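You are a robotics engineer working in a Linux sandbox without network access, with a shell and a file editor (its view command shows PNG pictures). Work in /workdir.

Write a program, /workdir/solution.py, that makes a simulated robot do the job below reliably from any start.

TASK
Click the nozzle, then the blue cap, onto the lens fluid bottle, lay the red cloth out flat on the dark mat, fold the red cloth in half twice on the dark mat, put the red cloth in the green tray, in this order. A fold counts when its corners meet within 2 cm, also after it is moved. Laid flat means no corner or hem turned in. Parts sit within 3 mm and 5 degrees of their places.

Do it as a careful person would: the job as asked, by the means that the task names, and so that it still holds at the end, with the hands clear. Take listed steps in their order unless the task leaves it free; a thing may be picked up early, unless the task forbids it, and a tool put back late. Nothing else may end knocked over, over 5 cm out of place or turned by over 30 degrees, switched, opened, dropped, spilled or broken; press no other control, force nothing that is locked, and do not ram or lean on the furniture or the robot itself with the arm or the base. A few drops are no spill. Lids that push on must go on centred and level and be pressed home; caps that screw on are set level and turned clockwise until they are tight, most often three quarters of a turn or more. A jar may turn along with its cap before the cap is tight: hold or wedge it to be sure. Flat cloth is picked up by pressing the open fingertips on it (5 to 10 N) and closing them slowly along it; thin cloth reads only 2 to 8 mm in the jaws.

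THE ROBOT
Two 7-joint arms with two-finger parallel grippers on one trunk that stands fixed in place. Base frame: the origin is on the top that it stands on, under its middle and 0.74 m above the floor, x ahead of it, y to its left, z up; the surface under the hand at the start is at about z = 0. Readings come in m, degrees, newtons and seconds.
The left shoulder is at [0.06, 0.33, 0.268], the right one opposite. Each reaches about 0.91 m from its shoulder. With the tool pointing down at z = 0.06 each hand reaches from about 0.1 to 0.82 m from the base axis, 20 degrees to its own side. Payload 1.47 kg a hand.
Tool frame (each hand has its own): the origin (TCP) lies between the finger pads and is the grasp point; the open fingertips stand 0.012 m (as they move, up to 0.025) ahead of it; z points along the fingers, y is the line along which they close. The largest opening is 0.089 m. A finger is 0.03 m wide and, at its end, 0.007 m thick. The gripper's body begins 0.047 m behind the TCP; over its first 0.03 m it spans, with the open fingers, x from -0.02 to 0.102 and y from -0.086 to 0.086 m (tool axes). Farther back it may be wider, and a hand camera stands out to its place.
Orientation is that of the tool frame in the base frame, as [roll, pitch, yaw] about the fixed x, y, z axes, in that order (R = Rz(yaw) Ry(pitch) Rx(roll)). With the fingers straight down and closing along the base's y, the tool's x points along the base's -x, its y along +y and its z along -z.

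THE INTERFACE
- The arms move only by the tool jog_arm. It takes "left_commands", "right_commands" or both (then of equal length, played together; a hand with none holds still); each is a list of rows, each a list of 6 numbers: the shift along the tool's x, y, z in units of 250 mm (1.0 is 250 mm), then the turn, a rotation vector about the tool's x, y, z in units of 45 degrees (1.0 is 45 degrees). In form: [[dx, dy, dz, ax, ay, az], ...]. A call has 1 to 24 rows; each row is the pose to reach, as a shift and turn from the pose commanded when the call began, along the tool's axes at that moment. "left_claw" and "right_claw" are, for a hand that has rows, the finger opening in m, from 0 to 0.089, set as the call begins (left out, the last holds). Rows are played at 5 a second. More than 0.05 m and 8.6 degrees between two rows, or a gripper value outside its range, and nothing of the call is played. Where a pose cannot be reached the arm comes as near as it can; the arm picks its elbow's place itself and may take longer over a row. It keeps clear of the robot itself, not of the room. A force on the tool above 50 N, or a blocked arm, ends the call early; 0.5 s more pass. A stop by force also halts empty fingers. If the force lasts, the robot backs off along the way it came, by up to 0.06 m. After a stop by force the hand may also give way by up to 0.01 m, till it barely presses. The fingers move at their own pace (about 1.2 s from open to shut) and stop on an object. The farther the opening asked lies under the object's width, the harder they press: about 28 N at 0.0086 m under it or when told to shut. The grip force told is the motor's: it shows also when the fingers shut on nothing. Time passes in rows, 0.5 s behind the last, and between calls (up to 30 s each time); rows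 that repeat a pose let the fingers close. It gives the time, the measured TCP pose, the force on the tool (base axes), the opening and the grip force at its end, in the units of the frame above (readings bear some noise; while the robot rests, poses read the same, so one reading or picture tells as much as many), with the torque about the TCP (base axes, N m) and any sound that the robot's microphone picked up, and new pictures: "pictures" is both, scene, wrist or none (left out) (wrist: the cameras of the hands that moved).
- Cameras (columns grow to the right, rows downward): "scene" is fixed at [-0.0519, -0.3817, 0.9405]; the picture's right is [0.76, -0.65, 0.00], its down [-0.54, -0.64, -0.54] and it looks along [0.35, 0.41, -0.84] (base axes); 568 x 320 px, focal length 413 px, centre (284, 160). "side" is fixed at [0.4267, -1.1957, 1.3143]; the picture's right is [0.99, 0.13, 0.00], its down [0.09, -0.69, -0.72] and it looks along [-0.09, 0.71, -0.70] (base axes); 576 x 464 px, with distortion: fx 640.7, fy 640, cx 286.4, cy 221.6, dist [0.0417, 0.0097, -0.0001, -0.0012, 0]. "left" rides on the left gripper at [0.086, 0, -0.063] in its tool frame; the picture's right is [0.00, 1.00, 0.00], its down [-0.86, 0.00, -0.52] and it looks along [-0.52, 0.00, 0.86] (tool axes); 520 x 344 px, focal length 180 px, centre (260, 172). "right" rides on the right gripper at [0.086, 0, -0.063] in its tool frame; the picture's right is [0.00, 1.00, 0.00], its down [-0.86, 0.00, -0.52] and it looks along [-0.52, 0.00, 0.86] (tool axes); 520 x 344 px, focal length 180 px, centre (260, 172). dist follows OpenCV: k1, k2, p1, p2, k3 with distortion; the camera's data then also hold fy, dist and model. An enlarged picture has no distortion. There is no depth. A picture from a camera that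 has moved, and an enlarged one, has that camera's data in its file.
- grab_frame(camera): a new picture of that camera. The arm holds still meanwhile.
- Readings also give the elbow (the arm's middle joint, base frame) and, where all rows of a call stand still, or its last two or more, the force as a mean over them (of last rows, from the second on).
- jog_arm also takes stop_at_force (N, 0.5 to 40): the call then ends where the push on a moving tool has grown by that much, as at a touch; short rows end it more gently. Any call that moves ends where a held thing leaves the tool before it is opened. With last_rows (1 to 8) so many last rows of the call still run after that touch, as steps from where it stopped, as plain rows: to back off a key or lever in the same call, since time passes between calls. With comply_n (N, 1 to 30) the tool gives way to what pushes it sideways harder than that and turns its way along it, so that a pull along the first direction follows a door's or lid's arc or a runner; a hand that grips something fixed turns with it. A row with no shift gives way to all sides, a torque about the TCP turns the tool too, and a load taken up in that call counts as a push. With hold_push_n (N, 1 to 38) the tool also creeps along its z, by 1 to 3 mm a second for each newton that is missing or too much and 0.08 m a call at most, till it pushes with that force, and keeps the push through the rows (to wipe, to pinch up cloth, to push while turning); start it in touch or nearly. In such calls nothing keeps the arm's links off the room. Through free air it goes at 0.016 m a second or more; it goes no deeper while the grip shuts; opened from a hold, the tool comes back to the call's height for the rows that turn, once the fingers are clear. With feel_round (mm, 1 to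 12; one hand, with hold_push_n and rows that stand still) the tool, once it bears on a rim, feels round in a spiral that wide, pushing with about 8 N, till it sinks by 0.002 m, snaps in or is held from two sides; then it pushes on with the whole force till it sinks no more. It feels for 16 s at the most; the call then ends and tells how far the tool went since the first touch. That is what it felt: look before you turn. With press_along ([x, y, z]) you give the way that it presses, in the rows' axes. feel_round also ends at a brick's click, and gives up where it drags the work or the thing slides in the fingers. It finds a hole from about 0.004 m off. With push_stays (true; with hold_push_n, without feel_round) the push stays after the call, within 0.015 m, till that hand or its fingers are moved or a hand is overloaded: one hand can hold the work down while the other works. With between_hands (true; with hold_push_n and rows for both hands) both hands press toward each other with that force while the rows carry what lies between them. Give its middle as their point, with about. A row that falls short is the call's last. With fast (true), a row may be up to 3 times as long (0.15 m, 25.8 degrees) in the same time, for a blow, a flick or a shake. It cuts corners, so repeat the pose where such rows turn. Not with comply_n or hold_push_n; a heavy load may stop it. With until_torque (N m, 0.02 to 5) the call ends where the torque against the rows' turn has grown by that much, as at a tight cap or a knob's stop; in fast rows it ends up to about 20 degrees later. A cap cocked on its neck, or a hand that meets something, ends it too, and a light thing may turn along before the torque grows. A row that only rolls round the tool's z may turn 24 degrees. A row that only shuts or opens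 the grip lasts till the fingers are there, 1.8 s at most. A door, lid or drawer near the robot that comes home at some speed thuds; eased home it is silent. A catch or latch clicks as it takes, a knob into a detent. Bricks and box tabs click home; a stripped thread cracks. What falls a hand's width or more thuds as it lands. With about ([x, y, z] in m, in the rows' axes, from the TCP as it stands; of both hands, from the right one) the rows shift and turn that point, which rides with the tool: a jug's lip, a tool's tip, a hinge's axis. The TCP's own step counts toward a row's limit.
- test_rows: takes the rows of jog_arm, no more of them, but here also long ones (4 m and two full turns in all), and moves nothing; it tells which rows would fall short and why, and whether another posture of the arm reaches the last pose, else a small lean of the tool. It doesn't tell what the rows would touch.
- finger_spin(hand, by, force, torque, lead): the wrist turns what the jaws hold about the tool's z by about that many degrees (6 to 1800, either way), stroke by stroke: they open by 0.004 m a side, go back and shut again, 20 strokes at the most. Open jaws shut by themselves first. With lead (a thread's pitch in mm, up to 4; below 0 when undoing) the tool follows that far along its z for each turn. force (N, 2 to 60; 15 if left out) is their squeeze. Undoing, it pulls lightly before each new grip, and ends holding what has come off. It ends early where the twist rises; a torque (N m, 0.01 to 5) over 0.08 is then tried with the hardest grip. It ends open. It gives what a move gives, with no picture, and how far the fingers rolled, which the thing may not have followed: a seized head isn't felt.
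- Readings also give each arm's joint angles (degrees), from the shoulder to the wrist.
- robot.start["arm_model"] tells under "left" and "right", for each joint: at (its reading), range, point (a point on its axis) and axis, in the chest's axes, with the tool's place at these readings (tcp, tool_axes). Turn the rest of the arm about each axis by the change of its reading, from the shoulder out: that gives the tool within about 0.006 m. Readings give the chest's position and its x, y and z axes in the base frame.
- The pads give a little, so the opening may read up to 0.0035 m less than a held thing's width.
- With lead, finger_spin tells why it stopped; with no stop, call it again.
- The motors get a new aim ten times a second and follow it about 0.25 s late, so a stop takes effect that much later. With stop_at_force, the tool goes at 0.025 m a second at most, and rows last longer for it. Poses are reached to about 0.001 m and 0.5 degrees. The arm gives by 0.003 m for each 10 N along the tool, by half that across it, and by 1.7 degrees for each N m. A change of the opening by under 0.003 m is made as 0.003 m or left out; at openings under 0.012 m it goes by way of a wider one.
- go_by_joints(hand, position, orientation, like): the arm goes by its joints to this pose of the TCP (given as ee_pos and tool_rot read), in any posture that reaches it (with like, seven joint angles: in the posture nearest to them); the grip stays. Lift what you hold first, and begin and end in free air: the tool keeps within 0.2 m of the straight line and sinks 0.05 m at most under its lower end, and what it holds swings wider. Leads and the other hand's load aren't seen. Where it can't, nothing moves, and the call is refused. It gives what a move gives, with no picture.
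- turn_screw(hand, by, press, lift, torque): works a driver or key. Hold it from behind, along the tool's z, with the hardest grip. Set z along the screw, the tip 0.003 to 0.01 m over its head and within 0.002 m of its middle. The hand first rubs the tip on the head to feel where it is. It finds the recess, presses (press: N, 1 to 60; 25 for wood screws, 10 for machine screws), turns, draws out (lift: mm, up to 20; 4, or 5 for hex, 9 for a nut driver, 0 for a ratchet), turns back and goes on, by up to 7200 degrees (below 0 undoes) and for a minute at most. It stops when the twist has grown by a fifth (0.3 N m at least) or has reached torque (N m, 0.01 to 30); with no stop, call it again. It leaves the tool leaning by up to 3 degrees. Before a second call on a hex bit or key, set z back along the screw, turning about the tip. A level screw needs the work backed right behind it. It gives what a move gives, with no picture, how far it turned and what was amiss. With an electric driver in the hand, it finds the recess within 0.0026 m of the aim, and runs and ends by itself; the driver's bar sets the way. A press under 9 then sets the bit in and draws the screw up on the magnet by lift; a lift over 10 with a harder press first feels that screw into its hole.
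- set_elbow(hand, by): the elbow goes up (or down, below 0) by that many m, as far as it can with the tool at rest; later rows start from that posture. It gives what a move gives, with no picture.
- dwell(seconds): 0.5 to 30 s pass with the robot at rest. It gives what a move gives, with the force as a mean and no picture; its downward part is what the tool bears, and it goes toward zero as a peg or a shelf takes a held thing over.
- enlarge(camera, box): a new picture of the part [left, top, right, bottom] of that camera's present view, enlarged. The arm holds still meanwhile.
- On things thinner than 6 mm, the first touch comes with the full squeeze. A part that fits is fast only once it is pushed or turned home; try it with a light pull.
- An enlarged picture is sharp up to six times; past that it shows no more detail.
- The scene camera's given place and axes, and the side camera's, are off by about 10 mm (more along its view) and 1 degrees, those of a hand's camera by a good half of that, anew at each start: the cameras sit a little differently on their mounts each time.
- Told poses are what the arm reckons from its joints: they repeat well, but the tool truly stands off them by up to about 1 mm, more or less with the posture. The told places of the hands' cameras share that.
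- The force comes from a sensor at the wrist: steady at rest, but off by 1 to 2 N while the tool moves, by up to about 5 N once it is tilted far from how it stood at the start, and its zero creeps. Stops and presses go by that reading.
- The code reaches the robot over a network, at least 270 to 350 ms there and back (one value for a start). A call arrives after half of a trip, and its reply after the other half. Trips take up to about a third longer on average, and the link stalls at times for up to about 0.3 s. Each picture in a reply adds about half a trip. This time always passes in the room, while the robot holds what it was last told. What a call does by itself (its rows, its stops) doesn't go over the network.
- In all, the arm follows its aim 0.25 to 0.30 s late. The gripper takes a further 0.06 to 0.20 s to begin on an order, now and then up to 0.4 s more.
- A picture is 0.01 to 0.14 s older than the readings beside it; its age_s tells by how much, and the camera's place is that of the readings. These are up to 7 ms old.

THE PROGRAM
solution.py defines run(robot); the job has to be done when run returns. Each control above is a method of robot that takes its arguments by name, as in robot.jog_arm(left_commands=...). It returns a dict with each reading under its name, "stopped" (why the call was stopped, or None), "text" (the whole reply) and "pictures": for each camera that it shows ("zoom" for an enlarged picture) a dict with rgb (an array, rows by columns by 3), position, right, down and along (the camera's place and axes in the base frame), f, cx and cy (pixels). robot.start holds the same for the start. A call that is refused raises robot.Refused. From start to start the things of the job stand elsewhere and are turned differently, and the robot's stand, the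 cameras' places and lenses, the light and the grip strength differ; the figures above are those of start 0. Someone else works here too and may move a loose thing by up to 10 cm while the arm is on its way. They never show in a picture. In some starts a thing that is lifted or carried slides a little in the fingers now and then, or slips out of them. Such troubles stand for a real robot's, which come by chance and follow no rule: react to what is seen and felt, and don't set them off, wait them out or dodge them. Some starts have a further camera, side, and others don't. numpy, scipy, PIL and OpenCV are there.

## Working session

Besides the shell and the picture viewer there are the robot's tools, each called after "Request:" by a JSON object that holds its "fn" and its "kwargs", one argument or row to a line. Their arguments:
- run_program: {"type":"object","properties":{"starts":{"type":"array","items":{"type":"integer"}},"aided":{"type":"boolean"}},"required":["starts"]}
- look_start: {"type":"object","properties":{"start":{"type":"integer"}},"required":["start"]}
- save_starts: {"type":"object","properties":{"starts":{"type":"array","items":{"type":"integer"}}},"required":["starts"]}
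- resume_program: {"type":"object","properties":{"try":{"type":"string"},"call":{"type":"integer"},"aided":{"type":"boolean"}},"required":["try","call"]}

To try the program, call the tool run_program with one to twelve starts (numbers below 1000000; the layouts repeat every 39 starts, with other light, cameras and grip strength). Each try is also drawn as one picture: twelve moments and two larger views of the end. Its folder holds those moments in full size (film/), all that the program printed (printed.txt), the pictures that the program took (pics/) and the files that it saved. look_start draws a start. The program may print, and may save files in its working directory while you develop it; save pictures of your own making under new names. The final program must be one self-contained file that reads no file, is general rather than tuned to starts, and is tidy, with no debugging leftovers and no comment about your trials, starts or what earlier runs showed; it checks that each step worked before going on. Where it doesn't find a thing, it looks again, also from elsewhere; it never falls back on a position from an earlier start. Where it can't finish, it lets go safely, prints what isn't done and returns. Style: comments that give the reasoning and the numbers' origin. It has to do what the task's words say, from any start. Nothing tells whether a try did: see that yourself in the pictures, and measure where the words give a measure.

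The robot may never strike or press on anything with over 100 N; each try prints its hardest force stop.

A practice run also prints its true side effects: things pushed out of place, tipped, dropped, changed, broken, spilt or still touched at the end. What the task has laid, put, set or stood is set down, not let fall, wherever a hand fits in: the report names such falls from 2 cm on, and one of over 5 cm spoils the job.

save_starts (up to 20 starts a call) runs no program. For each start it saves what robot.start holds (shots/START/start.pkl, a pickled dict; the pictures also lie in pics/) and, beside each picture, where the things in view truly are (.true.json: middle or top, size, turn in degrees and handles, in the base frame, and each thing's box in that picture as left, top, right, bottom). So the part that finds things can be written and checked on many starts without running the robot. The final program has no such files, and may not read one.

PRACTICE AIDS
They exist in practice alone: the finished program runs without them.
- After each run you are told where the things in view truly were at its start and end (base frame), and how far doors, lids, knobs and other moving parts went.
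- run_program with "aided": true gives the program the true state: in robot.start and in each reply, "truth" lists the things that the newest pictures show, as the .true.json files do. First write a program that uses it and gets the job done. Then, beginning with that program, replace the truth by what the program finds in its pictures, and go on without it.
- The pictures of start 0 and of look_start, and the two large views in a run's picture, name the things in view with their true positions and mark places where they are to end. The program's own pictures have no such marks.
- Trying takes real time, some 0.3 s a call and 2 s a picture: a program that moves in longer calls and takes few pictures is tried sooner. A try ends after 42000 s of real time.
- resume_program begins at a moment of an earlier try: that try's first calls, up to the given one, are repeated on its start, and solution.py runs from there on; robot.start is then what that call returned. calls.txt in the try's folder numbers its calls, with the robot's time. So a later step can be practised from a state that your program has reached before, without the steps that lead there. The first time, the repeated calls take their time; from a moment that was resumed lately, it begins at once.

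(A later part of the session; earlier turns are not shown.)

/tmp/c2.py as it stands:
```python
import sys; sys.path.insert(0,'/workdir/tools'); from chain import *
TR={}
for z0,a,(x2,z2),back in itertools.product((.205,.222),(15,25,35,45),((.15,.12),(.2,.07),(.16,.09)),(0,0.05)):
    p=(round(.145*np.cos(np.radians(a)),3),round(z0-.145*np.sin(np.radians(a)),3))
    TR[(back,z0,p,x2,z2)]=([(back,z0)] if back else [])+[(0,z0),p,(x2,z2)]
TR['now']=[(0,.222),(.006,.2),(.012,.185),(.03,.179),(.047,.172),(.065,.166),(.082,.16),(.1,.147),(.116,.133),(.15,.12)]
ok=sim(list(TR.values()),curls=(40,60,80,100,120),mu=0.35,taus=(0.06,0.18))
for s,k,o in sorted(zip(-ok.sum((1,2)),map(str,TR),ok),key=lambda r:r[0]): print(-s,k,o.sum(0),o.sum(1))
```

```bash
cd /workdir && time python3 /tmp/c2.py | head -40
```

```text
33 (0.05, 0.205, (np.float64(0.103), np.float64(0.102)), 0.2, 0.07) [8 8 8 5 4] [5 5 5 5 3 3 4 3]
32 (0.05, 0.205, (np.float64(0.103), np.float64(0.102)), 0.16, 0.09) [8 8 8 4 4] [5 5 5 5 3 3 3 3]
31 (0.05, 0.205, (np.float64(0.14), np.float64(0.167)), 0.15, 0.12) [8 8 8 4 3] [5 3 5 3 5 3 4 3]
31 (0.05, 0.205, (np.float64(0.14), np.float64(0.167)), 0.16, 0.09) [8 8 8 4 3] [5 3 5 3 5 3 4 3]
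30 (0.05, 0.205, (np.float64(0.14), np.float64(0.167)), 0.2, 0.07) [8 8 8 4 2] [4 3 5 3 5 3 4 3]
30 (0.05, 0.205, (np.float64(0.131), np.float64(0.144)), 0.16, 0.09) [8 8 7 4 3] [5 3 5 3 5 3 4 2]
30 (0.05, 0.222, (np.float64(0.14), np.float64(0.184)), 0.16, 0.09) [8 8 7 4 3] [5 3 5 3 5 3 4 2]
30 (0.05, 0.222, (np.float64(0.119), np.float64(0.139)), 0.2, 0.07) [8 8 8 4 2] [5 3 4 3 5 3 4 3]
29 (0.05, 0.222, (np.float64(0.14), np.float64(0.184)), 0.2, 0.07) [8 8 7 4 2] [4 3 5 3 5 3 4 2]
29 (0.05, 0.222, (np.float64(0.131), np.float64(0.161)), 0.15, 0.12) [8 8 8 4 1] [5 3 4 3 4 3 4 3]
29 (0.05, 0.222, (np.float64(0.131), np.float64(0.161)), 0.2, 0.07) [8 8 8 4 1] [4 3 5 3 4 3 4 3]
28 (0.05, 0.205, (np.float64(0.131), np.float64(0.144)), 0.15, 0.12) [8 8 7 4 1] [5 3 4 3 4 3 4 2]
28 (0.05, 0.205, (np.float64(0.131), np.float64(0.144)), 0.2, 0.07) [8 8 8 4 0] [4 3 4 3 4 3 4 3]
28 (0.05, 0.205, (np.float64(0.119), np.float64(0.122)), 0.2, 0.07) [8 8 8 2 2] [5 3 3 3 5 3 3 3]
28 (0.05, 0.222, (np.float64(0.131), np.float64(0.161)), 0.16, 0.09) [8 8 8 4 0] [4 3 4 3 4 3 4 3]
28 (0.05, 0.222, (np.float64(0.119), np.float64(0.139)), 0.15, 0.12) [8 8 7 4 1] [5 3 4 3 4 3 4 2]
28 (0.05, 0.222, (np.float64(0.119), np.float64(0.139)), 0.16, 0.09) [8 8 7 4 1] [5 3 4 3 4 3 4 2]
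28 (0.05, 0.222, (np.float64(0.103), np.float64(0.119)), 0.2, 0.07) [8 8 8 3 1] [4 3 4 3 5 3 3 3]
27 (0, 0.205, (np.float64(0.14), np.float64(0.167)), 0.2, 0.07) [8 8 8 2 1] [5 3 4 3 3 3 3 3]
27 (0, 0.205, (np.float64(0.131), np.float64(0.144)), 0.2, 0.07) [8 8 8 3 0] [4 3 3 3 4 3 4 3]
27 (0, 0.205, (np.float64(0.103), np.float64(0.102)), 0.2, 0.07) [8 8 8 2 1] [5 3 4 3 3 3 3 3]
27 (0.05, 0.222, (np.float64(0.14), np.float64(0.184)), 0.15, 0.12) [8 8 5 4 2] [5 2 4 2 5 3 4 2]
27 (0.05, 0.222, (np.float64(0.103), np.float64(0.119)), 0.16, 0.09) [8 8 7 3 1] [4 3 4 3 5 3 3 2]
26 (0.05, 0.205, (np.float64(0.119), np.float64(0.122)), 0.16, 0.09) [8 8 6 2 2] [5 3 3 3 5 2 3 2]
26 (0.05, 0.205, (np.float64(0.103), np.float64(0.102)), 0.15, 0.12) [8 8 6 2 2] [5 3 5 3 3 2 3 2]
26 (0, 0.205, (np.float64(0.103), np.float64(0.102)), 0.16, 0.09) [8 8 7 2 1] [5 3 4 3 3 3 3 2]
26 (0, 0.222, (np.float64(0.131), np.float64(0.161)), 0.2, 0.07) [8 8 7 3 0] [4 3 4 3 4 2 3 3]
26 (0, 0.222, (np.float64(0.119), np.float64(0.139)), 0.2, 0.07) [8 8 8 2 0] [4 3 3 3 4 3 3 3]
25 (0, 0.205, (np.float64(0.131), np.float64(0.144)), 0.16, 0.09) [8 8 6 3 0] [4 3 3 3 4 2 4 2]
25 (0.05, 0.205, (np.float64(0.119), np.float64(0.122)), 0.15, 0.12) [8 8 5 3 1] [5 2 4 3 4 2 3 2]
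25 (0, 0.205, (np.float64(0.103), np.float64(0.102)), 0.15, 0.12) [8 8 6 2 1] [5 3 4 3 3 2 3 2]
25 (0, 0.222, (np.float64(0.14), np.float64(0.184)), 0.2, 0.07) [8 8 6 2 1] [5 3 4 3 3 2 3 2]
25 (0, 0.222, (np.float64(0.131), np.float64(0.161)), 0.16, 0.09) [8 8 7 2 0] [4 3 3 3 4 3 3 2]
25 (0.05, 0.222, (np.float64(0.103), np.float64(0.119)), 0.15, 0.12) [8 8 5 2 2] [5 2 3 3 5 2 3 2]
25 (0, 0.222, (np.float64(0.103), np.float64(0.119)), 0.2, 0.07) [8 8 8 1 0] [3 3 4 3 3 3 3 3]
24 (0, 0.205, (np.float64(0.14), np.float64(0.167)), 0.16, 0.09) [8 8 7 1 0] [4 3 3 3 3 3 3 2]
24 (0, 0.222, (np.float64(0.119), np.float64(0.139)), 0.16, 0.09) [8 8 6 2 0] [4 3 3 3 4 2 3 2]
23 (0, 0.205, (np.float64(0.131), np.float64(0.144)), 0.15, 0.12) [8 8 4 3 0] [4 2 3 2 4 2 4 2]
23 (0, 0.222, (np.float64(0.14), np.float64(0.184)), 0.15, 0.12) [8 8 4 2 1] [4 2 3 2 4 2 4 2]
23 (0, 0.222, (np.float64(0.131), np.float64(0.161)), 0.15, 0.12) [8 8 5 2 0] [4 2 3 2 4 3 3 2]
real	0m10.020s
user	0m9.556s
sys	0m0.204s
```

```bash
cd /workdir && for s in 2 5 12 25 3 6; do echo "== $s"; cat runs/082_start$s/printed.txt | tail -5; grep -E '^(ST |STAGE|PACKET)' runs/082_start$s/log.txt | cut -c1-170 | head -14; done
```

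```text
== 2
Trying again: the second fold is askew
Stopped: time. Not done: lay the cloth out flat; fold the cloth twice; put the cloth in the tray.
| flat18 S20 P73! P69! P77! t1516
STAGE flat
STAGE strip spread 20 True box [149.5 304.3] miss 5.6
PACKET room 0.010 Place(middle=array([0.3738, 0.0407]), course=-45, tilt=35, floor=0.0) yaw [37] tray -9
ST hung   way   7  27 -15 -18 | u   1  -7  -8  13 | z  -5  10   0  -6 | OI  14 FB   1 -12 | ptp 21 spread 52 | at -17 -168 w 36
ST free   way  10  42 -23 -28 | u   5  -5  -8   8 | z  -8  -8   8   8 | OI  13 FB   2  -3 | ptp 16 spread 73 | at  -9 -166 w 224
STAGE packet spread 73 False box [152.1 165.5] miss 7.8
PACKET room 0.010 Place(middle=array([0.3738, 0.0407]), course=-45, tilt=35, floor=0.0) yaw [-1] tray -9
ST hung   way   9  35 -29 -15 | u   3   9 -23  11 | z -14  21   8 -14 | OI  14 FB  32  -8 | ptp 34 spread 73 | at -33 -163 w 29
ST free   way -24  45   1 -22 | u   3   5 -23  15 | z  -4  -4   0   8 | OI  18 FB  28 -12 | ptp 38 spread 69 | at -20 -170 w 217
STAGE packet spread 69 False box [151.4 168.4] miss 12.3
PACKET room 0.010 Place(middle=array([0.3738, 0.0407]), course=-45, tilt=35, floor=0.0) yaw [8] tray -9
ST hung   way   8  32 -22 -18 | u  13  11 -45  21 | z -19  22  14 -16 | OI  33 FB  56  -8 | ptp 65 spread 78 | at -24 -162 w 25
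ST free   way -27  44   6 -24 | u  13  10 -46  23 | z  -4  -4  -4  11 | OI  36 FB  57 -10 | ptp 69 spread 77 | at -26 -170 w 224
STAGE packet spread 77 False box [168.3 175.5] miss 16.9
== 5
| flat11 S9 P74! P75! T59 t640
STAGE flat
STAGE strip spread 9 True box [150.7 299.2] miss 4.3
PACKET room 0.002 Place(middle=array([0.4647, 0.1506]), course=-45, tilt=35, floor=0.0) yaw [38] tray -5
ST hung   way   7  22 -17 -12 | u  10  -3 -13   6 | z  -4   4   3  -4 | OI  16 FB  11   4 | ptp 23 spread 40 | at -10 -187 w 39
ST free   way -18  52 -13 -22 | u   9  -0 -13   4 | z   1  -1   1  -0 | OI  13 FB  13   6 | ptp 22 spread 74 | at -14 -173 w 221
STAGE packet spread 74 False box [155.9 159.4] miss 8.8
PACKET room 0.002 Place(middle=array([0.4647, 0.1506]), course=-45, tilt=35, floor=0.0) yaw [5] tray -5
ST hung   way   2  33 -20 -15 | u   4   2 -10   4 | z  -8  17  -0  -8 | OI   8 FB  12   1 | ptp 14 spread 57 | at -36 -174 w 32
ST free   way -19  54 -13 -21 | u   4   1  -8   3 | z   0  -1   1   0 | OI   6 FB   9   1 | ptp 11 spread 75 | at -19 -173 w 221
STAGE packet spread 75 False box [151.7 157.7] miss 5.4
PACKET room 0.002 Place(middle=array([ 0.5177, -0.0734]), course=-40, tilt=35, floor=0.004) yaw [7] tray -0
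ST hung   way  -0  35 -20 -15 | u   6   1 -11   4 | z  -9  15  -1  -7 | OI  10 FB  12   2 | ptp 17 spread 59 | at -17 -178 w 32
ST free   way -15  42 -11 -16 | u   6  -5  -5   4 | z  -0  -0   1   1 | OI  10 FB   0   2 | ptp 11 spread 59 | at  -6 -169 w 221
STAGE tray spread 59 True box [152.1 153.5] miss 5.0
== 12
| flat19 S20 P45! P41! P43! T22! T23! T23! T22! t1187
STAGE flat
STAGE strip spread 20 True box [149.7 303.2] miss 6.4
PACKET room 0.005 Place(middle=array([0.4158, 0.1717]), course=-45, tilt=35, floor=0.0) yaw [44] tray -5
ST hung   way  -0  17 -11  -6 | u  12  -0 -14   3 | z  -2  11  -3  -6 | OI  15 FB  14   8 | ptp 26 spread 35 | at -23 -187 w 36
ST free   way  -8  31 -10 -13 | u  12   3 -15   1 | z  -4  -4   4   4 | OI  12 FB  18  11 | ptp 27 spread 45 | at -20 -170 w 216
STAGE packet spread 45 False box [157.2 164.5] miss 7.8
PACKET room 0.005 Place(middle=array([0.4158, 0.1717]), course=-45, tilt=35, floor=0.0) yaw [4] tray -5
ST hung   way  -1  21 -11  -8 | u   9   4 -13  -1 | z  -7  18  -4  -8 | OI   9 FB  18  10 | ptp 23 spread 42 | at -44 -172 w 29
ST free   way  -8  28  -8 -11 | u  10   4 -13  -1 | z  -4  -4   5   5 | OI   9 FB  16  11 | ptp 23 spread 41 | at -20 -170 w 221
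STAGE packet spread 41 False box [157.3 159.3] miss 7.2
PACKET room 0.005 Place(middle=array([0.4158, 0.1717]), course=-45, tilt=35, floor=0.0) yaw [7] tray -5
ST hung   way  -1  20 -11  -8 | u   7   5 -12  -0 | z  -5  18  -5  -7 | OI   7 FB  18   8 | ptp 20 spread 42 | at -18 -178 w 29
ST free   way -10  29  -8 -11 | u   6   7 -12  -1 | z  -5  -5   5   5 | OI   5 FB  19   7 | ptp 19 spread 43 | at -16 -169 w 221
STAGE packet spread 43 False box [155.3 159.9] miss 5.6
== 25
| flat7 S5 P43! P37! P32! P31! T13 t542
STAGE flat
STAGE strip spread 5 True box [150.7 300.4] miss 2.0
PACKET room 0.003 Place(middle=array([0.4138, 0.2   ]), course=-45, tilt=35, floor=0.0) yaw [38] tray -21
ST hung   way   5  17 -12  -9 | u  15   5 -15  -5 | z  -3  -0   3   1 | OI  10 FB  21  20 | ptp 30 spread 36 | at -21 -189 w 40
ST free   way   8  14 -10 -12 | u  22   3 -16  -9 | z   1  -0  -0  -0 | OI  14 FB  19  31 | ptp 39 spread 43 | at -17 -174 w 220
STAGE packet spread 43 False box [153.4 157.7] miss 7.4
PACKET room 0.003 Place(middle=array([0.4138, 0.2   ]), course=-45, tilt=35, floor=0.0) yaw [6] tray -21
ST hung   way   5  19 -14 -10 | u  13  10 -19  -5 | z  -4   8   0  -5 | OI   8 FB  29  18 | ptp 32 spread 45 | at -39 -175 w 40
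ST free   way   5  13  -9 -10 | u  18   0 -15  -3 | z  -5  -9   6   8 | OI  14 FB  15  21 | ptp 33 spread 37 | at -14 -165 w 220
STAGE packet spread 37 False box [156.1 159.3] miss 7.3
PACKET room 0.003 Place(middle=array([0.4138, 0.2   ]), course=-45, tilt=35, floor=0.0) yaw [8] tray -21
ST hung   way   5  18 -12 -12 | u  10   8 -13  -6 | z  -1   9  -3  -5 | OI   4 FB  21  16 | ptp 23 spread 38 | at -17 -180 w 28
ST free   way   2  13  -8  -7 | u  11   2 -10  -3 | z  -8 -12  10  10 | OI   9 FB  12  14 | ptp 22 spread 32 | at -11 -162 w 220
STAGE packet spread 32 False box [154.5 155.6] miss 5.5
== 3
| flat5 S4 P19! P22! P16! P18! P17! T9! T7! T7! T7! T7! T8! t716
STAGE flat
STAGE strip spread 4 True box [150.  297.5] miss 3.3
PACKET room 0.003 Place(middle=array([0.4041, 0.0601]), course=-45, tilt=35, floor=0.0) yaw [38] tray 1
ST hung   way  -0  15 -14  -0 | u   5  -8   1   2 | z  -2   0   1   1 | OI   7 FB  -9   3 | ptp 13 spread 30 | at -15 -189 w 27
ST free   way  -1   3  -1  -2 | u   6 -12   3   3 | z  -0  -0   1  -0 | OI   9 FB -16   4 | ptp 18 spread 19 | at -13 -174 w 217
STAGE packet spread 19 False box [150.9 154.2] miss 6.6
PACKET room 0.003 Place(middle=array([0.4041, 0.0601]), course=-45, tilt=35, floor=0.0) yaw [4] tray 1
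ST hung   way   1  10 -12   1 | u   4  -6   1   1 | z  -2   1   1   1 | OI   5 FB  -8   2 | ptp 10 spread 23 | at -43 -177 w 30
ST free   way  -2   3  -1   1 | u   1 -14   8   4 | z  -0  -0  -0   1 | OI   5 FB -22  -3 | ptp 22 spread 22 | at -32 -174 w 220
STAGE packet spread 22 False box [151.5 157.9] miss 10.8
PACKET room 0.003 Place(middle=array([0.4041, 0.0601]), course=-45, tilt=35, floor=0.0) yaw [13] tray 1
ST hung   way   1   9  -8  -1 | u   1  -5   1   3 | z  -2   0   1   1 | OI   4 FB  -6  -2 | ptp  8 spread 19 | at -22 -183 w 42
ST free   way  -2   1   0   1 | u  -1  -9   7   4 | z  -0  -0  -0   1 | OI   2 FB -16  -5 | ptp 16 spread 16 | at -23 -174 w 217
STAGE packet spread 16 False box [150.7 155.8] miss 7.3
== 6
| flat8 S9 P17! P16! P19! P20! T20! T20! T20! T20! t777
STAGE flat
STAGE strip spread 9 True box [149.6 298.6] miss 4.1
PACKET room 0.014 Place(middle=array([0.3755, 0.0203]), course=-45, tilt=35, floor=0.0) yaw [36] tray -3
ST hung   way   8  13 -18  -3 | u   4   4 -13   5 | z  -1   1   1  -0 | OI   9 FB  17  -1 | ptp 18 spread 35 | at -12 -187 w 48
ST free   way  -1   3  -1  -1 | u   6   1 -10   4 | z  -2  -4   5   0 | OI   9 FB  11   2 | ptp 16 spread 17 | at -13 -170 w 216
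STAGE packet spread 17 False box [153.5 160.1] miss 6.9
PACKET room 0.014 Place(middle=array([0.3755, 0.0203]), course=-45, tilt=35, floor=0.0) yaw [4] tray -3
ST hung   way   8  15 -20  -2 | u   4   7 -17   7 | z  -1  -1   5  -3 | OI  10 FB  23  -3 | ptp 23 spread 42 | at -42 -178 w 40
ST free   way  -0   3  -0  -2 | u   2   1  -9   6 | z  -2  -3   6  -0 | OI   8 FB  10  -4 | ptp 15 spread 16 | at -21 -171 w 220
STAGE packet spread 16 False box [153.8 158.4] miss 8.1
PACKET room 0.014 Place(middle=array([0.3755, 0.0203]), course=-45, tilt=35, floor=0.0) yaw [7] tray -3
ST hung   way   7  10 -14  -2 | u   2   5 -14   7 | z  -1  -0   3  -1 | OI   8 FB  19  -5 | ptp 21 spread 31 | at -22 -184 w 44
ST free   way  -1   2   0  -2 | u   3   2 -11   6 | z  -2  -3   6  -0 | OI   9 FB  13  -4 | ptp 18 spread 19 | at -19 -171 w 220
STAGE packet spread 19 False box [154.6 159.7] miss 9.9
```

```bash
cd /workdir && for d in runs/08[012]_*; do echo "$d $(tail -1 $d/printed.txt)"; done; for s in 3 6 12; do echo == $s; grep -E '^(STAGE tray|PINCH|PACKET|TRAY)' runs/082_start$s/log.txt | tail -22 | cut -c1-150; done
```

```text
runs/080_start1 | flat10 S21! t563
runs/080_start10 | flat6 S22 P30! P54! T60! T92! t476
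runs/080_start11 t544
runs/080_start14 | flat4 S4 P19! P18! T17! T14! t423
runs/080_start18 | flat4 S7 P9 P10 T9 T9 t466
runs/080_start19 t557
runs/080_start2 t552
runs/080_start24 | flat6 S2 P29! P33! T20! t564
runs/080_start26 | flat4 S9 P17! P20! T20! T9 t424
runs/080_start7 | flat5 S17 P37 P36 T17 T16! t442
runs/080_start8 | flat5 S4 P20! P16 T12 T11 t446
runs/080_start9 | flat11 S5 P71! P85! T79! T77! t664
runs/081_start0 | flat7 S7 P12 <C> P8 <A> P8 <B> P8 T11 t563
runs/081_start1 | flat9 S6 P22! <B> P18! <C> x <A> P64! T67! t718
runs/081_start10 | flat7 S6 P15 <B> P11 <C> x <A> P75! T146! t578
runs/081_start14 | flat8 S5 P15! <A> P13! <B> P14! <C> P13 T13 t636
runs/081_start15 t510
runs/081_start16 | flat7 S6 P16 <A> P11 <B> P12 <C> P13 T11 t616
runs/081_start18 t504
runs/081_start24 | flat6 S5 P17 <A> P13 <B> P9 <C> x T66 t531
runs/081_start26 | flat8 S9 P27! <C> P20! <A> P18! <B> P23! T20! t631
runs/081_start7 | flat5 S5 P16! <B> P15! <C> P12 <A> P11 T10 t496
runs/081_start8 | flat6 S5 P15 <C> P11 <A> P11 <B> P16 T11 t578
runs/081_start9 | flat7 S6 P26! <A> P26! <B> P19! <C> P23! T20! t576
runs/082_start11 | flat4 S7 P33! P24! P17! P20! T13! T17! T15! t612
runs/082_start12 | flat19 S20 P45! P41! P43! T22! T23! T23! T22! t1187
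runs/082_start13 | flat6 S4 P13 T8 t399
runs/082_start19 | flat9 S5 P21! P13! P15! T11 t672
runs/082_start2 | flat18 S20 P73! P69! P77! t1516
runs/082_start22 | flat4 S10 P24! P16 T13 t411
runs/082_start23 | flat23 S19 P23! P18 T13 t1389
runs/082_start25 | flat7 S5 P43! P37! P32! P31! T13 t542
runs/082_start3 | flat5 S4 P19! P22! P16! P18! P17! T9! T7! T7! T7! T7! T8! t716
runs/082_start4 | flat9 S8 P16 T11 t545
runs/082_start5 | flat11 S9 P74! P75! T59 t640
runs/082_start6 | flat8 S9 P17! P16! P19! P20! T20! T20! T20! T20! t777
== 3
PINCH [('right', 0.0046, 4.5)]
STAGE tray spread 9 False box [151.1 152.6] miss 5.4
TRAY [ 0.601  -0.1981] -1.1691436767578125 [0.2245 0.2215] ([0.601, -0.198, 0.011], -91.0, 0)
PACKET room -0.004 Place(middle=array([ 0.6095, -0.1856]), course=-90, tilt=5, floor=0.004) yaw [161] tray -44
PINCH [('right', 0.0019, 28.0)]
STAGE tray spread 7 False box [151.1 153.1] miss 5.2
TRAY [ 0.5997 -0.1999] -2.2025985717773438 [0.2254 0.2216] ([0.599, -0.2, 0.011], -92.0, 0)
PACKET room -0.003 Place(middle=array([ 0.5995, -0.1848]), course=-55, tilt=20, floor=0.004) yaw [-40] tray -8
PINCH [('right', 0.0, 20.0)]
STAGE tray spread 7 False box [149.4 154.5] miss 6.5
TRAY [ 0.5972 -0.2088] -2.0825653076171875 [0.2253 0.2205] ([0.597, -0.21, 0.011], -93.0, 0)
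PACKET room -0.002 Place(middle=array([ 0.5969, -0.1937]), course=-55, tilt=20, floor=0.004) yaw [-41] tray -8
PINCH [('right', 0.0, 22.7)]
STAGE tray spread 7 False box [150.4 154.4] miss 7.4
TRAY [ 0.5947 -0.2189] -2.5448074340820312 [0.2238 0.2233] ([0.594, -0.22, 0.011], -93.0, 0)
PACKET room -0.002 Place(middle=array([ 0.5945, -0.2038]), course=-55, tilt=20, floor=0.004) yaw [-43] tray -7
PINCH [('right', 0.0, 22.5)]
STAGE tray spread 7 False box [150.7 153.9] miss 7.1
TRAY [ 0.5948 -0.2321] -2.7702102661132812 [0.2246 0.222 ] ([0.594, -0.232, 0.011], -93.0, 0)
PACKET room -0.003 Place(middle=array([ 0.5945, -0.217 ]), course=-55, tilt=20, floor=0.004) yaw [-44] tray -7
PINCH [('right', 0.0, 22.6)]
STAGE tray spread 8 False box [150.1 154.5] miss 8.4
== 6
PACKET room 0.014 Place(middle=array([0.3755, 0.0203]), course=-45, tilt=35, floor=0.0) yaw [4] tray -3
PINCH [('left', 0.0044, 6.8)]
PACKET room 0.014 Place(middle=array([0.3755, 0.0203]), course=-45, tilt=35, floor=0.0) yaw [7] tray -3
PINCH [('left', 0.0048, 3.7)]
PACKET room 0.014 Place(middle=array([0.3755, 0.0203]), course=-45, tilt=35, floor=0.0) yaw [7] tray -3
PINCH [('left', 0.0044, 5.1)]
TRAY [ 0.5951 -0.2034] 2.602562189102173 [0.2269 0.2244] ([0.594, -0.203, 0.011], -88.0, 0)
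PACKET room -0.002 Place(middle=array([ 0.5949, -0.1883]), course=-55, tilt=20, floor=0.004) yaw [9] tray -13
PINCH [('right', 0.0032, 27.9)]
STAGE tray spread 20 False box [153.3 160.4] miss 10.1
TRAY [ 0.5942 -0.2027] 2.2906100749969482 [0.2256 0.2241] ([0.594, -0.203, 0.011], -88.0, 0)
PACKET room -0.003 Place(middle=array([ 0.6027, -0.1902]), course=-90, tilt=5, floor=0.004) yaw [170] tray 43
PINCH [('right', 0.0, 18.3)]
STAGE tray spread 20 False box [153.5 157.3] miss 7.6
TRAY [ 0.597  -0.2097] 0.0 [0.226 0.224] ([0.596, -0.21, 0.011], -90.0, 0)
PACKET room -0.004 Place(middle=array([ 0.6055, -0.1972]), course=-90, tilt=5, floor=0.004) yaw [171] tray -45
PINCH [('right', 0.0, 22.3)]
STAGE tray spread 20 False box [153.8 157.5] miss 8.6
TRAY [ 0.5958 -0.2177] -1.0809173583984375 [0.2267 0.225 ] ([0.596, -0.218, 0.011], -91.0, 0)
PACKET room -0.003 Place(middle=array([ 0.6008, -0.2034]), course=-75, tilt=5, floor=0.004) yaw [173] tray -29
PINCH [('right', 0.0, 20.7)]
STAGE tray spread 20 False box [153.2 157.2] miss 7.9
== 12
PINCH [('left', 0.0023, 27.8)]
PINCH [('left', 0.0036, 8.4)]
PACKET room 0.005 Place(middle=array([0.4158, 0.1717]), course=-45, tilt=35, floor=0.0) yaw [4] tray -5
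PINCH [('left', 0.0029, 28.0)]
PACKET room 0.005 Place(middle=array([0.4158, 0.1717]), course=-45, tilt=35, floor=0.0) yaw [7] tray -5
PINCH [('left', 0.0029, 27.7)]
TRAY [ 0.4764 -0.1537] 5.26239538192749 [0.2234 0.2215] ([0.476, -0.155, 0.011], -84.0, 0)
PACKET room -0.002 Place(middle=array([ 0.4775, -0.1387]), course=-60, tilt=5, floor=0.004) yaw [5] tray -20
PINCH [('right', 0.0029, 27.9)]
STAGE tray spread 22 False box [154.3 160.6] miss 5.5
TRAY [ 0.4766 -0.1538] 5.572192668914795 [0.2227 0.221 ] ([0.476, -0.155, 0.011], -84.0, 0)
PACKET room -0.002 Place(middle=array([ 0.4777, -0.1388]), course=-60, tilt=5, floor=0.004) yaw [-8] tray -21
PINCH [('right', 0.0029, 27.7)]
STAGE tray spread 23 False box [154.5 160.6] miss 9.3
TRAY [ 0.4781 -0.1511] 3.6329505443573 [0.2231 0.2204] ([0.478, -0.152, 0.011], -86.0, 0)
PACKET room -0.001 Place(middle=array([ 0.4792, -0.136 ]), course=-60, tilt=5, floor=0.004) yaw [-13] tray -19
PINCH [('right', 0.0, 20.6)]
STAGE tray spread 23 False box [155.  160.5] miss 8.8
TRAY [ 0.4815 -0.1478] 3.990912914276123 [0.2223 0.2207] ([0.481, -0.149, 0.011], -86.0, 0)
PACKET room -0.001 Place(middle=array([ 0.4827, -0.1328]), course=-60, tilt=5, floor=0.004) yaw [-13] tray -19
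PINCH [('right', 0.0, 20.0)]
STAGE tray spread 22 False box [154.7 160.1] miss 8.9
```

```bash
cd /workdir && cat dev/clothsee.py dev/space.py
```

```text
SIDE = 0.29     # the cloth is a square of this side as it lies,
TAUT = 0.296    # and of this with its ripples pulled out
DIAGONAL = SIDE * np.sqrt(2)


class Tip:
    """A point where the cloth's outline turns outward sharply."""

    def __init__(self, shape, index):
        line, count = shape.line, len(shape.line)
        self.index = index
        fits = []
        for way in (1, -1):
            arm = line[(index + way * np.arange(3, 15)) % count]
            middle = arm.mean(axis=0)
            axis = np.linalg.svd(arm - middle)[2][0]
            fits.append((middle, axis * np.sign(axis @ (arm[-1] - arm[0]))))
        (p, a), (q, b) = fits
        self.arms = (a, b)
        self.angle = float(np.degrees(np.arccos(np.clip(a @ b, -1, 1))))
        self.inward = unit(a + b + 0.01 * left_of(a - b))
        self.xy = line[index]
        apex = p + a * np.linalg.lstsq(np.c_[a, -b], q - p, rcond=None)[0][0]
        if dist(apex, self.xy) < 0.005:
            self.xy = apex
        # The odds of a true corner lying flat fall with the sheen and with the angle's distance from
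        # a right one (a logistic fit on tips whose kind was known).
        odds = np.exp(-2.7 - min(abs(self.angle - 88), 40) / 19) / (self.sheen(shape) + 0.005)
        self.chance = odds / (1 + odds)
        self.square = 72 < self.angle < 108 and self.chance > 0.3
        self.turned_in = 0.0    # how much of each hem is folded away, if this is a dog-eared corner

    def sheen(self, shape):
        """How pale the rim is near the tip: a fold shines where it turns down, a hem doesn't."""
        near = (self.index + np.arange(-14, 15)) % len(shape.line)
        inward = np.array([unit(left_of(shape.line[(k + 2) % len(shape.line)] - shape.line[k - 2])) for k in near])
        # Cuts across the outline, from 4 mm outside to 10 mm inside.
        rgb = shape.plan.sample(shape.line[near, None] + np.linspace(-0.004, 0.01, 15)[:, None] * inward[:, None]) + 1
        pale = rgb[..., 1:].mean(axis=-1)
        rim = pale[:, 3:10].max(axis=1) - np.maximum(pale[:, 0], pale[:, -3:].mean(axis=1))
        body = (pale / rgb[..., 0])[:, 7:]
        return np.maximum(rim, 0).mean() / np.median(rgb[:, -4:, 0]) + np.clip(body - np.percentile(body, 20), 0, 1).mean()


class Shape:
    """The cloth as one picture shows it from above."""

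    def __init__(self, plan, mask):
        self.plan, self.mask = plan, mask
        self.area = mask.sum() * plan.step ** 2
        self.middle = plan.place(np.argwhere(mask).mean(axis=0)[::-1])
        raw = ndimage.gaussian_filter1d(plan.place(outline(mask)), 1.2, axis=0, mode="wrap")
        if cv2.contourArea(raw.astype(np.float32), oriented=True) < 0:
            raw = raw[::-1]
        raw = np.vstack([raw, raw[:1]])
        run = np.r_[0, np.cumsum(np.linalg.norm(np.diff(raw, axis=0), axis=1))]
        # The outline runs counterclockwise with a point every 2 mm.
        self.line = np.stack([np.interp(np.arange(0, run[-1], 0.002), run, raw[:, k]) for k in (0, 1)], axis=1)
        ahead, behind = np.roll(self.line, -7, axis=0) - self.line, self.line - np.roll(self.line, 7, axis=0)
        turn = np.degrees(np.arctan2(behind[:, 0] * ahead[:, 1] - behind[:, 1] * ahead[:, 0],
                                     np.sum(behind * ahead, axis=1)))
        peaks = (turn > 35) & (turn == ndimage.maximum_filter1d(turn, 15, mode="wrap"))
        self.tips = [Tip(self, index) for index in np.flatnonzero(peaks)]
        self.whole = not (cv2.dilate(mask.astype(np.uint8), disc(4)) & ~plan.seen).any()
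        self.corners = self.fit_corners()
        self.sides = np.linalg.norm(np.roll(self.corners, -1, axis=0) - self.corners, axis=1)
        self.missing = np.array([-self.depth(corner) for corner in self.corners])
        # A dog-ear cuts 10 mm or more off its corner and blunts it to about 128 degrees; wavy hems alone stay under 116.
        self.angles = np.array([self.corner_angle(corner) for corner in self.corners])
        self.ears = (self.angles > 116) & (self.missing > 0.008)
        self.outermost = self.line[np.argmax(self.line @ (self.corners - self.middle).T, axis=0)]
        self.diagonals = np.linalg.norm(self.outermost[:2] - self.outermost[2:], axis=1)
        self.hems = np.linalg.norm(np.roll(self.outermost, -1, axis=0) - self.outermost, axis=1)
        self.box = np.sort(Rectangle.around(self.line).size)
        # Whether the cloth lies folded: here only if it is, roughly, a strip.
        self.layered = 0.11 < self.box[0] < 0.19 and 0.25 < self.box[1] < 0.33 and self.area > 0.8 * self.box.prod()

    def fit_corners(self):
        """Counterclockwise corners of the four straight lines that follow the outline best."""
        box = Rectangle.around(self.line).corners()
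        corners = box
        for _ in range(2):
            along = np.roll(corners, -1, axis=0) - corners
            length = np.maximum(np.linalg.norm(along, axis=1), 1e-6)
            offset = self.line[:, None] - corners
            share = np.sum(offset * along, axis=2) / length ** 2
            away = np.abs(offset[..., 0] * along[:, 1] - offset[..., 1] * along[:, 0]) / length
            fits = []
            for side in range(4):
                points = self.line[(away.argmin(axis=1) == side) & (np.abs(share[:, side] - 0.5) < 0.4)]
                if len(points) < 10:
                    return box
                fits.append(cv2.fitLine((points * 1000).astype(np.float32), cv2.DIST_HUBER, 1.0, 0.01, 0.01)[:, 0])
            corners = np.array([(a[2:] + a[:2] * np.linalg.lstsq(np.c_[a[:2], -b[:2]], b[2:] - a[2:], rcond=None)[0][0])
                                for a, b in zip(np.roll(fits, 1, axis=0), fits)], float) / 1000
            if np.abs(corners - box).max() > 0.05:
                return box
        return corners

    def corner_angle(self, corner):
        """The sharpest angle that the outline makes near a corner, over 24 mm to either side."""
        ahead, behind = np.roll(self.line, -12, axis=0) - self.line, np.roll(self.line, 12, axis=0) - self.line
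        angles = np.degrees(np.arctan2(ahead[:, 0] * behind[:, 1] - ahead[:, 1] * behind[:, 0], np.sum(ahead * behind, axis=1)))
        away = np.linalg.norm(self.line - corner, axis=1)
        return float(np.min(angles[away < away.min() + 0.03] % 360))

    def corner_tip(self, k):
        """A corner of the open cloth as a tip; one that is turned in is put where it should be."""
        tip = Tip(self, np.argmin(np.linalg.norm(self.line - self.corners[k], axis=1)))
        tip.k = "c%d" % k  #DEV
        if not tip.square or self.ears[k]:
            tip.angle, tip.square, tip.chance = 90.0, True, min(tip.chance, 0.3)
            tip.arms = tuple(unit(self.corners[(k + step) % 4] - self.corners[k]) for step in (1, -1))
        if self.ears[k]:
            tip.xy, tip.turned_in = self.corners[k], min(self.missing[k] * np.sqrt(2), 0.045)
        return tip

    def is_strip(self):
        """Whether the cloth is folded once, neatly. Corners 2 cm apart make the strip 1 cm wider or longer."""
        return 0.143 < self.box[0] < 0.1575 and 0.282 < self.box[1] < 0.3105

    def is_packet(self, slack):
        """Whether the cloth is folded twice, neatly.

        A layer that is off sticks out and leaves a corner of the box around the packet bare: by about
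        11 mm when the cloth's corners are 2 cm apart.
        """
        bare = -min(map(self.depth, Rectangle.around(self.line).corners()))
        return 0.1455 - slack < self.box[0] and self.box[1] < 0.158 + slack and bare < 0.0075 + slack

    def follow(self, tip, way):
        """Indices of the outline's points from a tip on, counterclockwise (way 1) or clockwise (-1)."""
        return (tip.index + way * np.arange(150)) % len(self.line)

    def straight_run(self, tip, way):
        """How far from a tip the outline stays within 8 mm of a straight line."""
        points = self.line[self.follow(tip, way)] - tip.xy
        bent = (k for k in range(10, 150) if np.abs(points[:k] @ left_of(unit(points[k]))).max() > 0.008)
        return float(np.linalg.norm(points[next(bent, -1)]))

    def lane(self, side, share):
        """The ends of a line right across the cloth, from the opposite side to a place along this one."""
        a, b, c, d = np.roll(self.corners, -side, axis=0)
        return d + (c - d) * share, a + (b - a) * share

    def side_middle(self, side):
        """The middle of a side's own length. What the side falls short by lies in its ripples."""
        a, b = np.roll(self.outermost, -side, axis=0)[:2]
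        way = unit(b - a)
        ripples = [self.roughness(end + left_of(way) * 0.012 + unit(other - end) * 0.012, (a + b) / 2 + left_of(way) * 0.012) ** 2
                   for end, other in ((a, b), (b, a))]
        return (a + b) / 2 + way * max(TAUT - dist(a, b), 0) / 2 * (ripples[1] - ripples[0]) / (sum(ripples) + 1e-6)

    def middle_line(self, side):
        """The ends of the line that halves the cloth, from the opposite side to this one."""
        start, end = self.side_middle(side + 2), self.side_middle(side)
        return [start + unit(end - start) * run for run in self.span(start, end)]

    def span(self, start, end):
        """How far from `start` toward `end` the cloth begins and ends, in a band 4 mm wide."""
        way, offsets = unit(end - start), self.line - start
        runs = (offsets @ way)[np.abs(offsets @ left_of(way)) < 0.002]
        return (runs.min(), runs.max()) if len(runs) else (0.0, 0.0)

    def roughness(self, start, end):
        """How much the cloth's shading varies along a line; ridges and loose hems raise it."""
        light = np.log(self.plan.sample(np.linspace(start, end, 30)[None])[0, :, 0] + 5)
        return float(np.abs(np.diff(ndimage.gaussian_filter1d(light, 1))).sum())

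    def depth(self, xy):
        """How far inside the outline a point lies (below 0: outside)."""
        return cv2.pointPolygonTest((self.line * 1000).astype(np.float32), tuple(np.asarray(xy) * 1000.0), True) / 1000


def find_cloth(picture, mat, around, reach, step=0.001, z=0.002):
    """The largest red patch near a place, or None. Other clothes lie left of the mat and don't count."""
    plan = Plan(picture, np.asarray(around) - reach, np.asarray(around) + reach, step, z)
    rgb = cv2.GaussianBlur(plan.rgb, (0, 0), 0.7)
    red = redness(rgb) * plan.seen
    patches = blobs(cv2.morphologyEx((red > 0.2).astype(np.uint8), cv2.MORPH_OPEN, disc(2)))
    core = next((patch for patch in itertools.islice(patches, 3)
                 if np.all(plan.place(np.argwhere(patch).mean(axis=0)[::-1]) < mat.middle + 0.28)), None)
    if core is None or core.sum() * step ** 2 < 0.004:
        return None
    mask = red > 0.5 * np.median(red[core])
    # Where the cloth slopes away from the camera it shines pale pink, while the table is yellowish.
    r, g, b = np.moveaxis(rgb, -1, 0)
    pink = (r - g - np.abs(g - b) > 0.06 * r) & (g > 1.2 * np.median(g[core])) & plan.seen
    mask |= pink & (ndimage.distance_transform_edt(~mask) * step < 0.008)
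    mask = cv2.morphologyEx(mask.astype(np.uint8), cv2.MORPH_CLOSE, disc(2))
    return Shape(plan, ndimage.binary_fill_holes(next(m for m in blobs(mask) if (m & core).any())))


def body(hand, pose):
    """Balls (x, y, z, radius) that cover the arm at this pose, with its elbow up.

    The hand's sizes are those told for the gripper and its camera; upper arm (0.298 m) and forearm
    (0.351 m) come from the arm model.
    """
    R, shoulder = pose.R, SHOULDER[hand]
    own = np.array([[0, 0, 0.005, 0.025], [0, 0.055, -0.055, 0.032], [0, -0.055, -0.055, 0.032],
                    [0.075, 0.025, -0.075, 0.035], [0.075, -0.025, -0.075, 0.035],
                    [0, 0, -0.09, 0.05], [0, 0, -0.14, 0.05], [0, 0, -0.19, 0.05], [0, 0, -0.25, 0.055]])
    flange = pose.p - 0.247 * R[:, 2] - shoulder
    wrist = flange - 0.076 * unit(flange - R[:, 2] * (flange @ R[:, 2]))
    span = np.linalg.norm(wrist)
    along = (0.298 ** 2 - 0.351 ** 2 + span ** 2) / (2 * span)
    up = unit(np.array([0, 0, span ** 2]) - wrist * wrist[2])
    elbow = wrist / span * along + up * np.sqrt(max(0.298 ** 2 - along ** 2, 0))
    links = np.vstack([np.linspace(wrist, elbow, 7), np.linspace(elbow, 0 * elbow, 6)[1:]]) + shoulder
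    # The links are 0.12 m thick, and the robot keeps 0.04 m more away from its shoulders.
    radii = np.r_[np.full(6, 0.06), np.linspace(0.06, 0.10, 6)]
    return np.vstack([np.c_[pose.p + own[:, :3] @ R.T, own[:, 3]], np.c_[links, radii]])


def gap(balls, others):
    between = np.linalg.norm(balls[:, None, :3] - others[None, :, :3], axis=2)
    return float((between - balls[:, None, 3] - others[None, :, 3]).min())


def post(xy, height, radius):
    return np.array([[xy[0], xy[1], z, radius] for z in np.arange(0, height + 0.001, radius)])


class Room:
    """What is known of the table: the mat, the tray and the places of the small things."""

    def __init__(self):
        self.mat = self.tray = None
        self.things = {}
        self.ridge = 0.0022     # what a ridge of one layer of cloth reads in the jaws, until the first fold tells

    def rim(self):
        """Balls that cover the tray's rim."""
        corners = self.tray.corners()
        points = np.linspace(corners, np.roll(corners, 1, axis=0), 12).reshape(-1, 2)
        return np.c_[points, np.full((len(points), 2), TRAY_HEIGHT / 2)]

    def before_wall(self, balls):
        """A wall stands 10 cm behind the mat, and further right a window sill juts out to 6 cm."""
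        free = np.where(balls[:, 1] - balls[:, 3] < self.mat.middle[1] - 0.1, 0.055, 0.085)
        return float((self.mat.middle[0] + self.mat.size[0] / 2 + free - balls[:, 0] - balls[:, 3]).min())

    def off_wall(self, hand, pose):
        """The pose, leant back about the fingertips as far as the arm's reach and the wall ask for."""
        for lean in range(0, 36, 3):
            leant = within_reach(hand, pose.but(lean=pose.lean + (lean, 0)))
            leant = leant.but(xy=pose.xy - FINGERTIP * (leant.R - pose.R)[:2, 2])
            if self.before_wall(body(hand, leant)) > 0.003:
                break
        return leant

    def arm_room(self, hand, pose):
        """How far, in m, an arm at this pose is from the ends of its joints, the wall and the robot's posts."""
        own = body(hand, pose)
        return min(0.645 - stretch(hand, pose), stretch(hand, pose) - 0.138,
                   (168 - abs(pose.yaw - arm_azimuth(hand, pose.xy))) / 1000, self.before_wall(own),
                   gap(own[:9], np.vstack([post((0, 0), 0.3, 0.035), post(SHOULDER[hand], 0.27, 0.065)])))

    def margin(self, poses):
        """The least room, in m, that hands at work on the cloth have at these poses; below 0 they can't be there."""
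        balls = {hand: body(hand, pose) for hand, pose in poses.items()}
        room = [gap(*balls.values())] if len(balls) == 2 else []
        for hand, pose in poses.items():
            room += [self.arm_room(hand, pose), arm_radius(hand, pose.xy) - 0.15,
                     gap(balls[hand], post(self.things["bottle"], 0.08, 0.026)) - 0.01]
            if pose.z < 0.055:
                room += [abs(self.tray.outside(pose.xy)) - 0.025, gap(balls[hand][1:9], self.rim())]
        return min(room)
```

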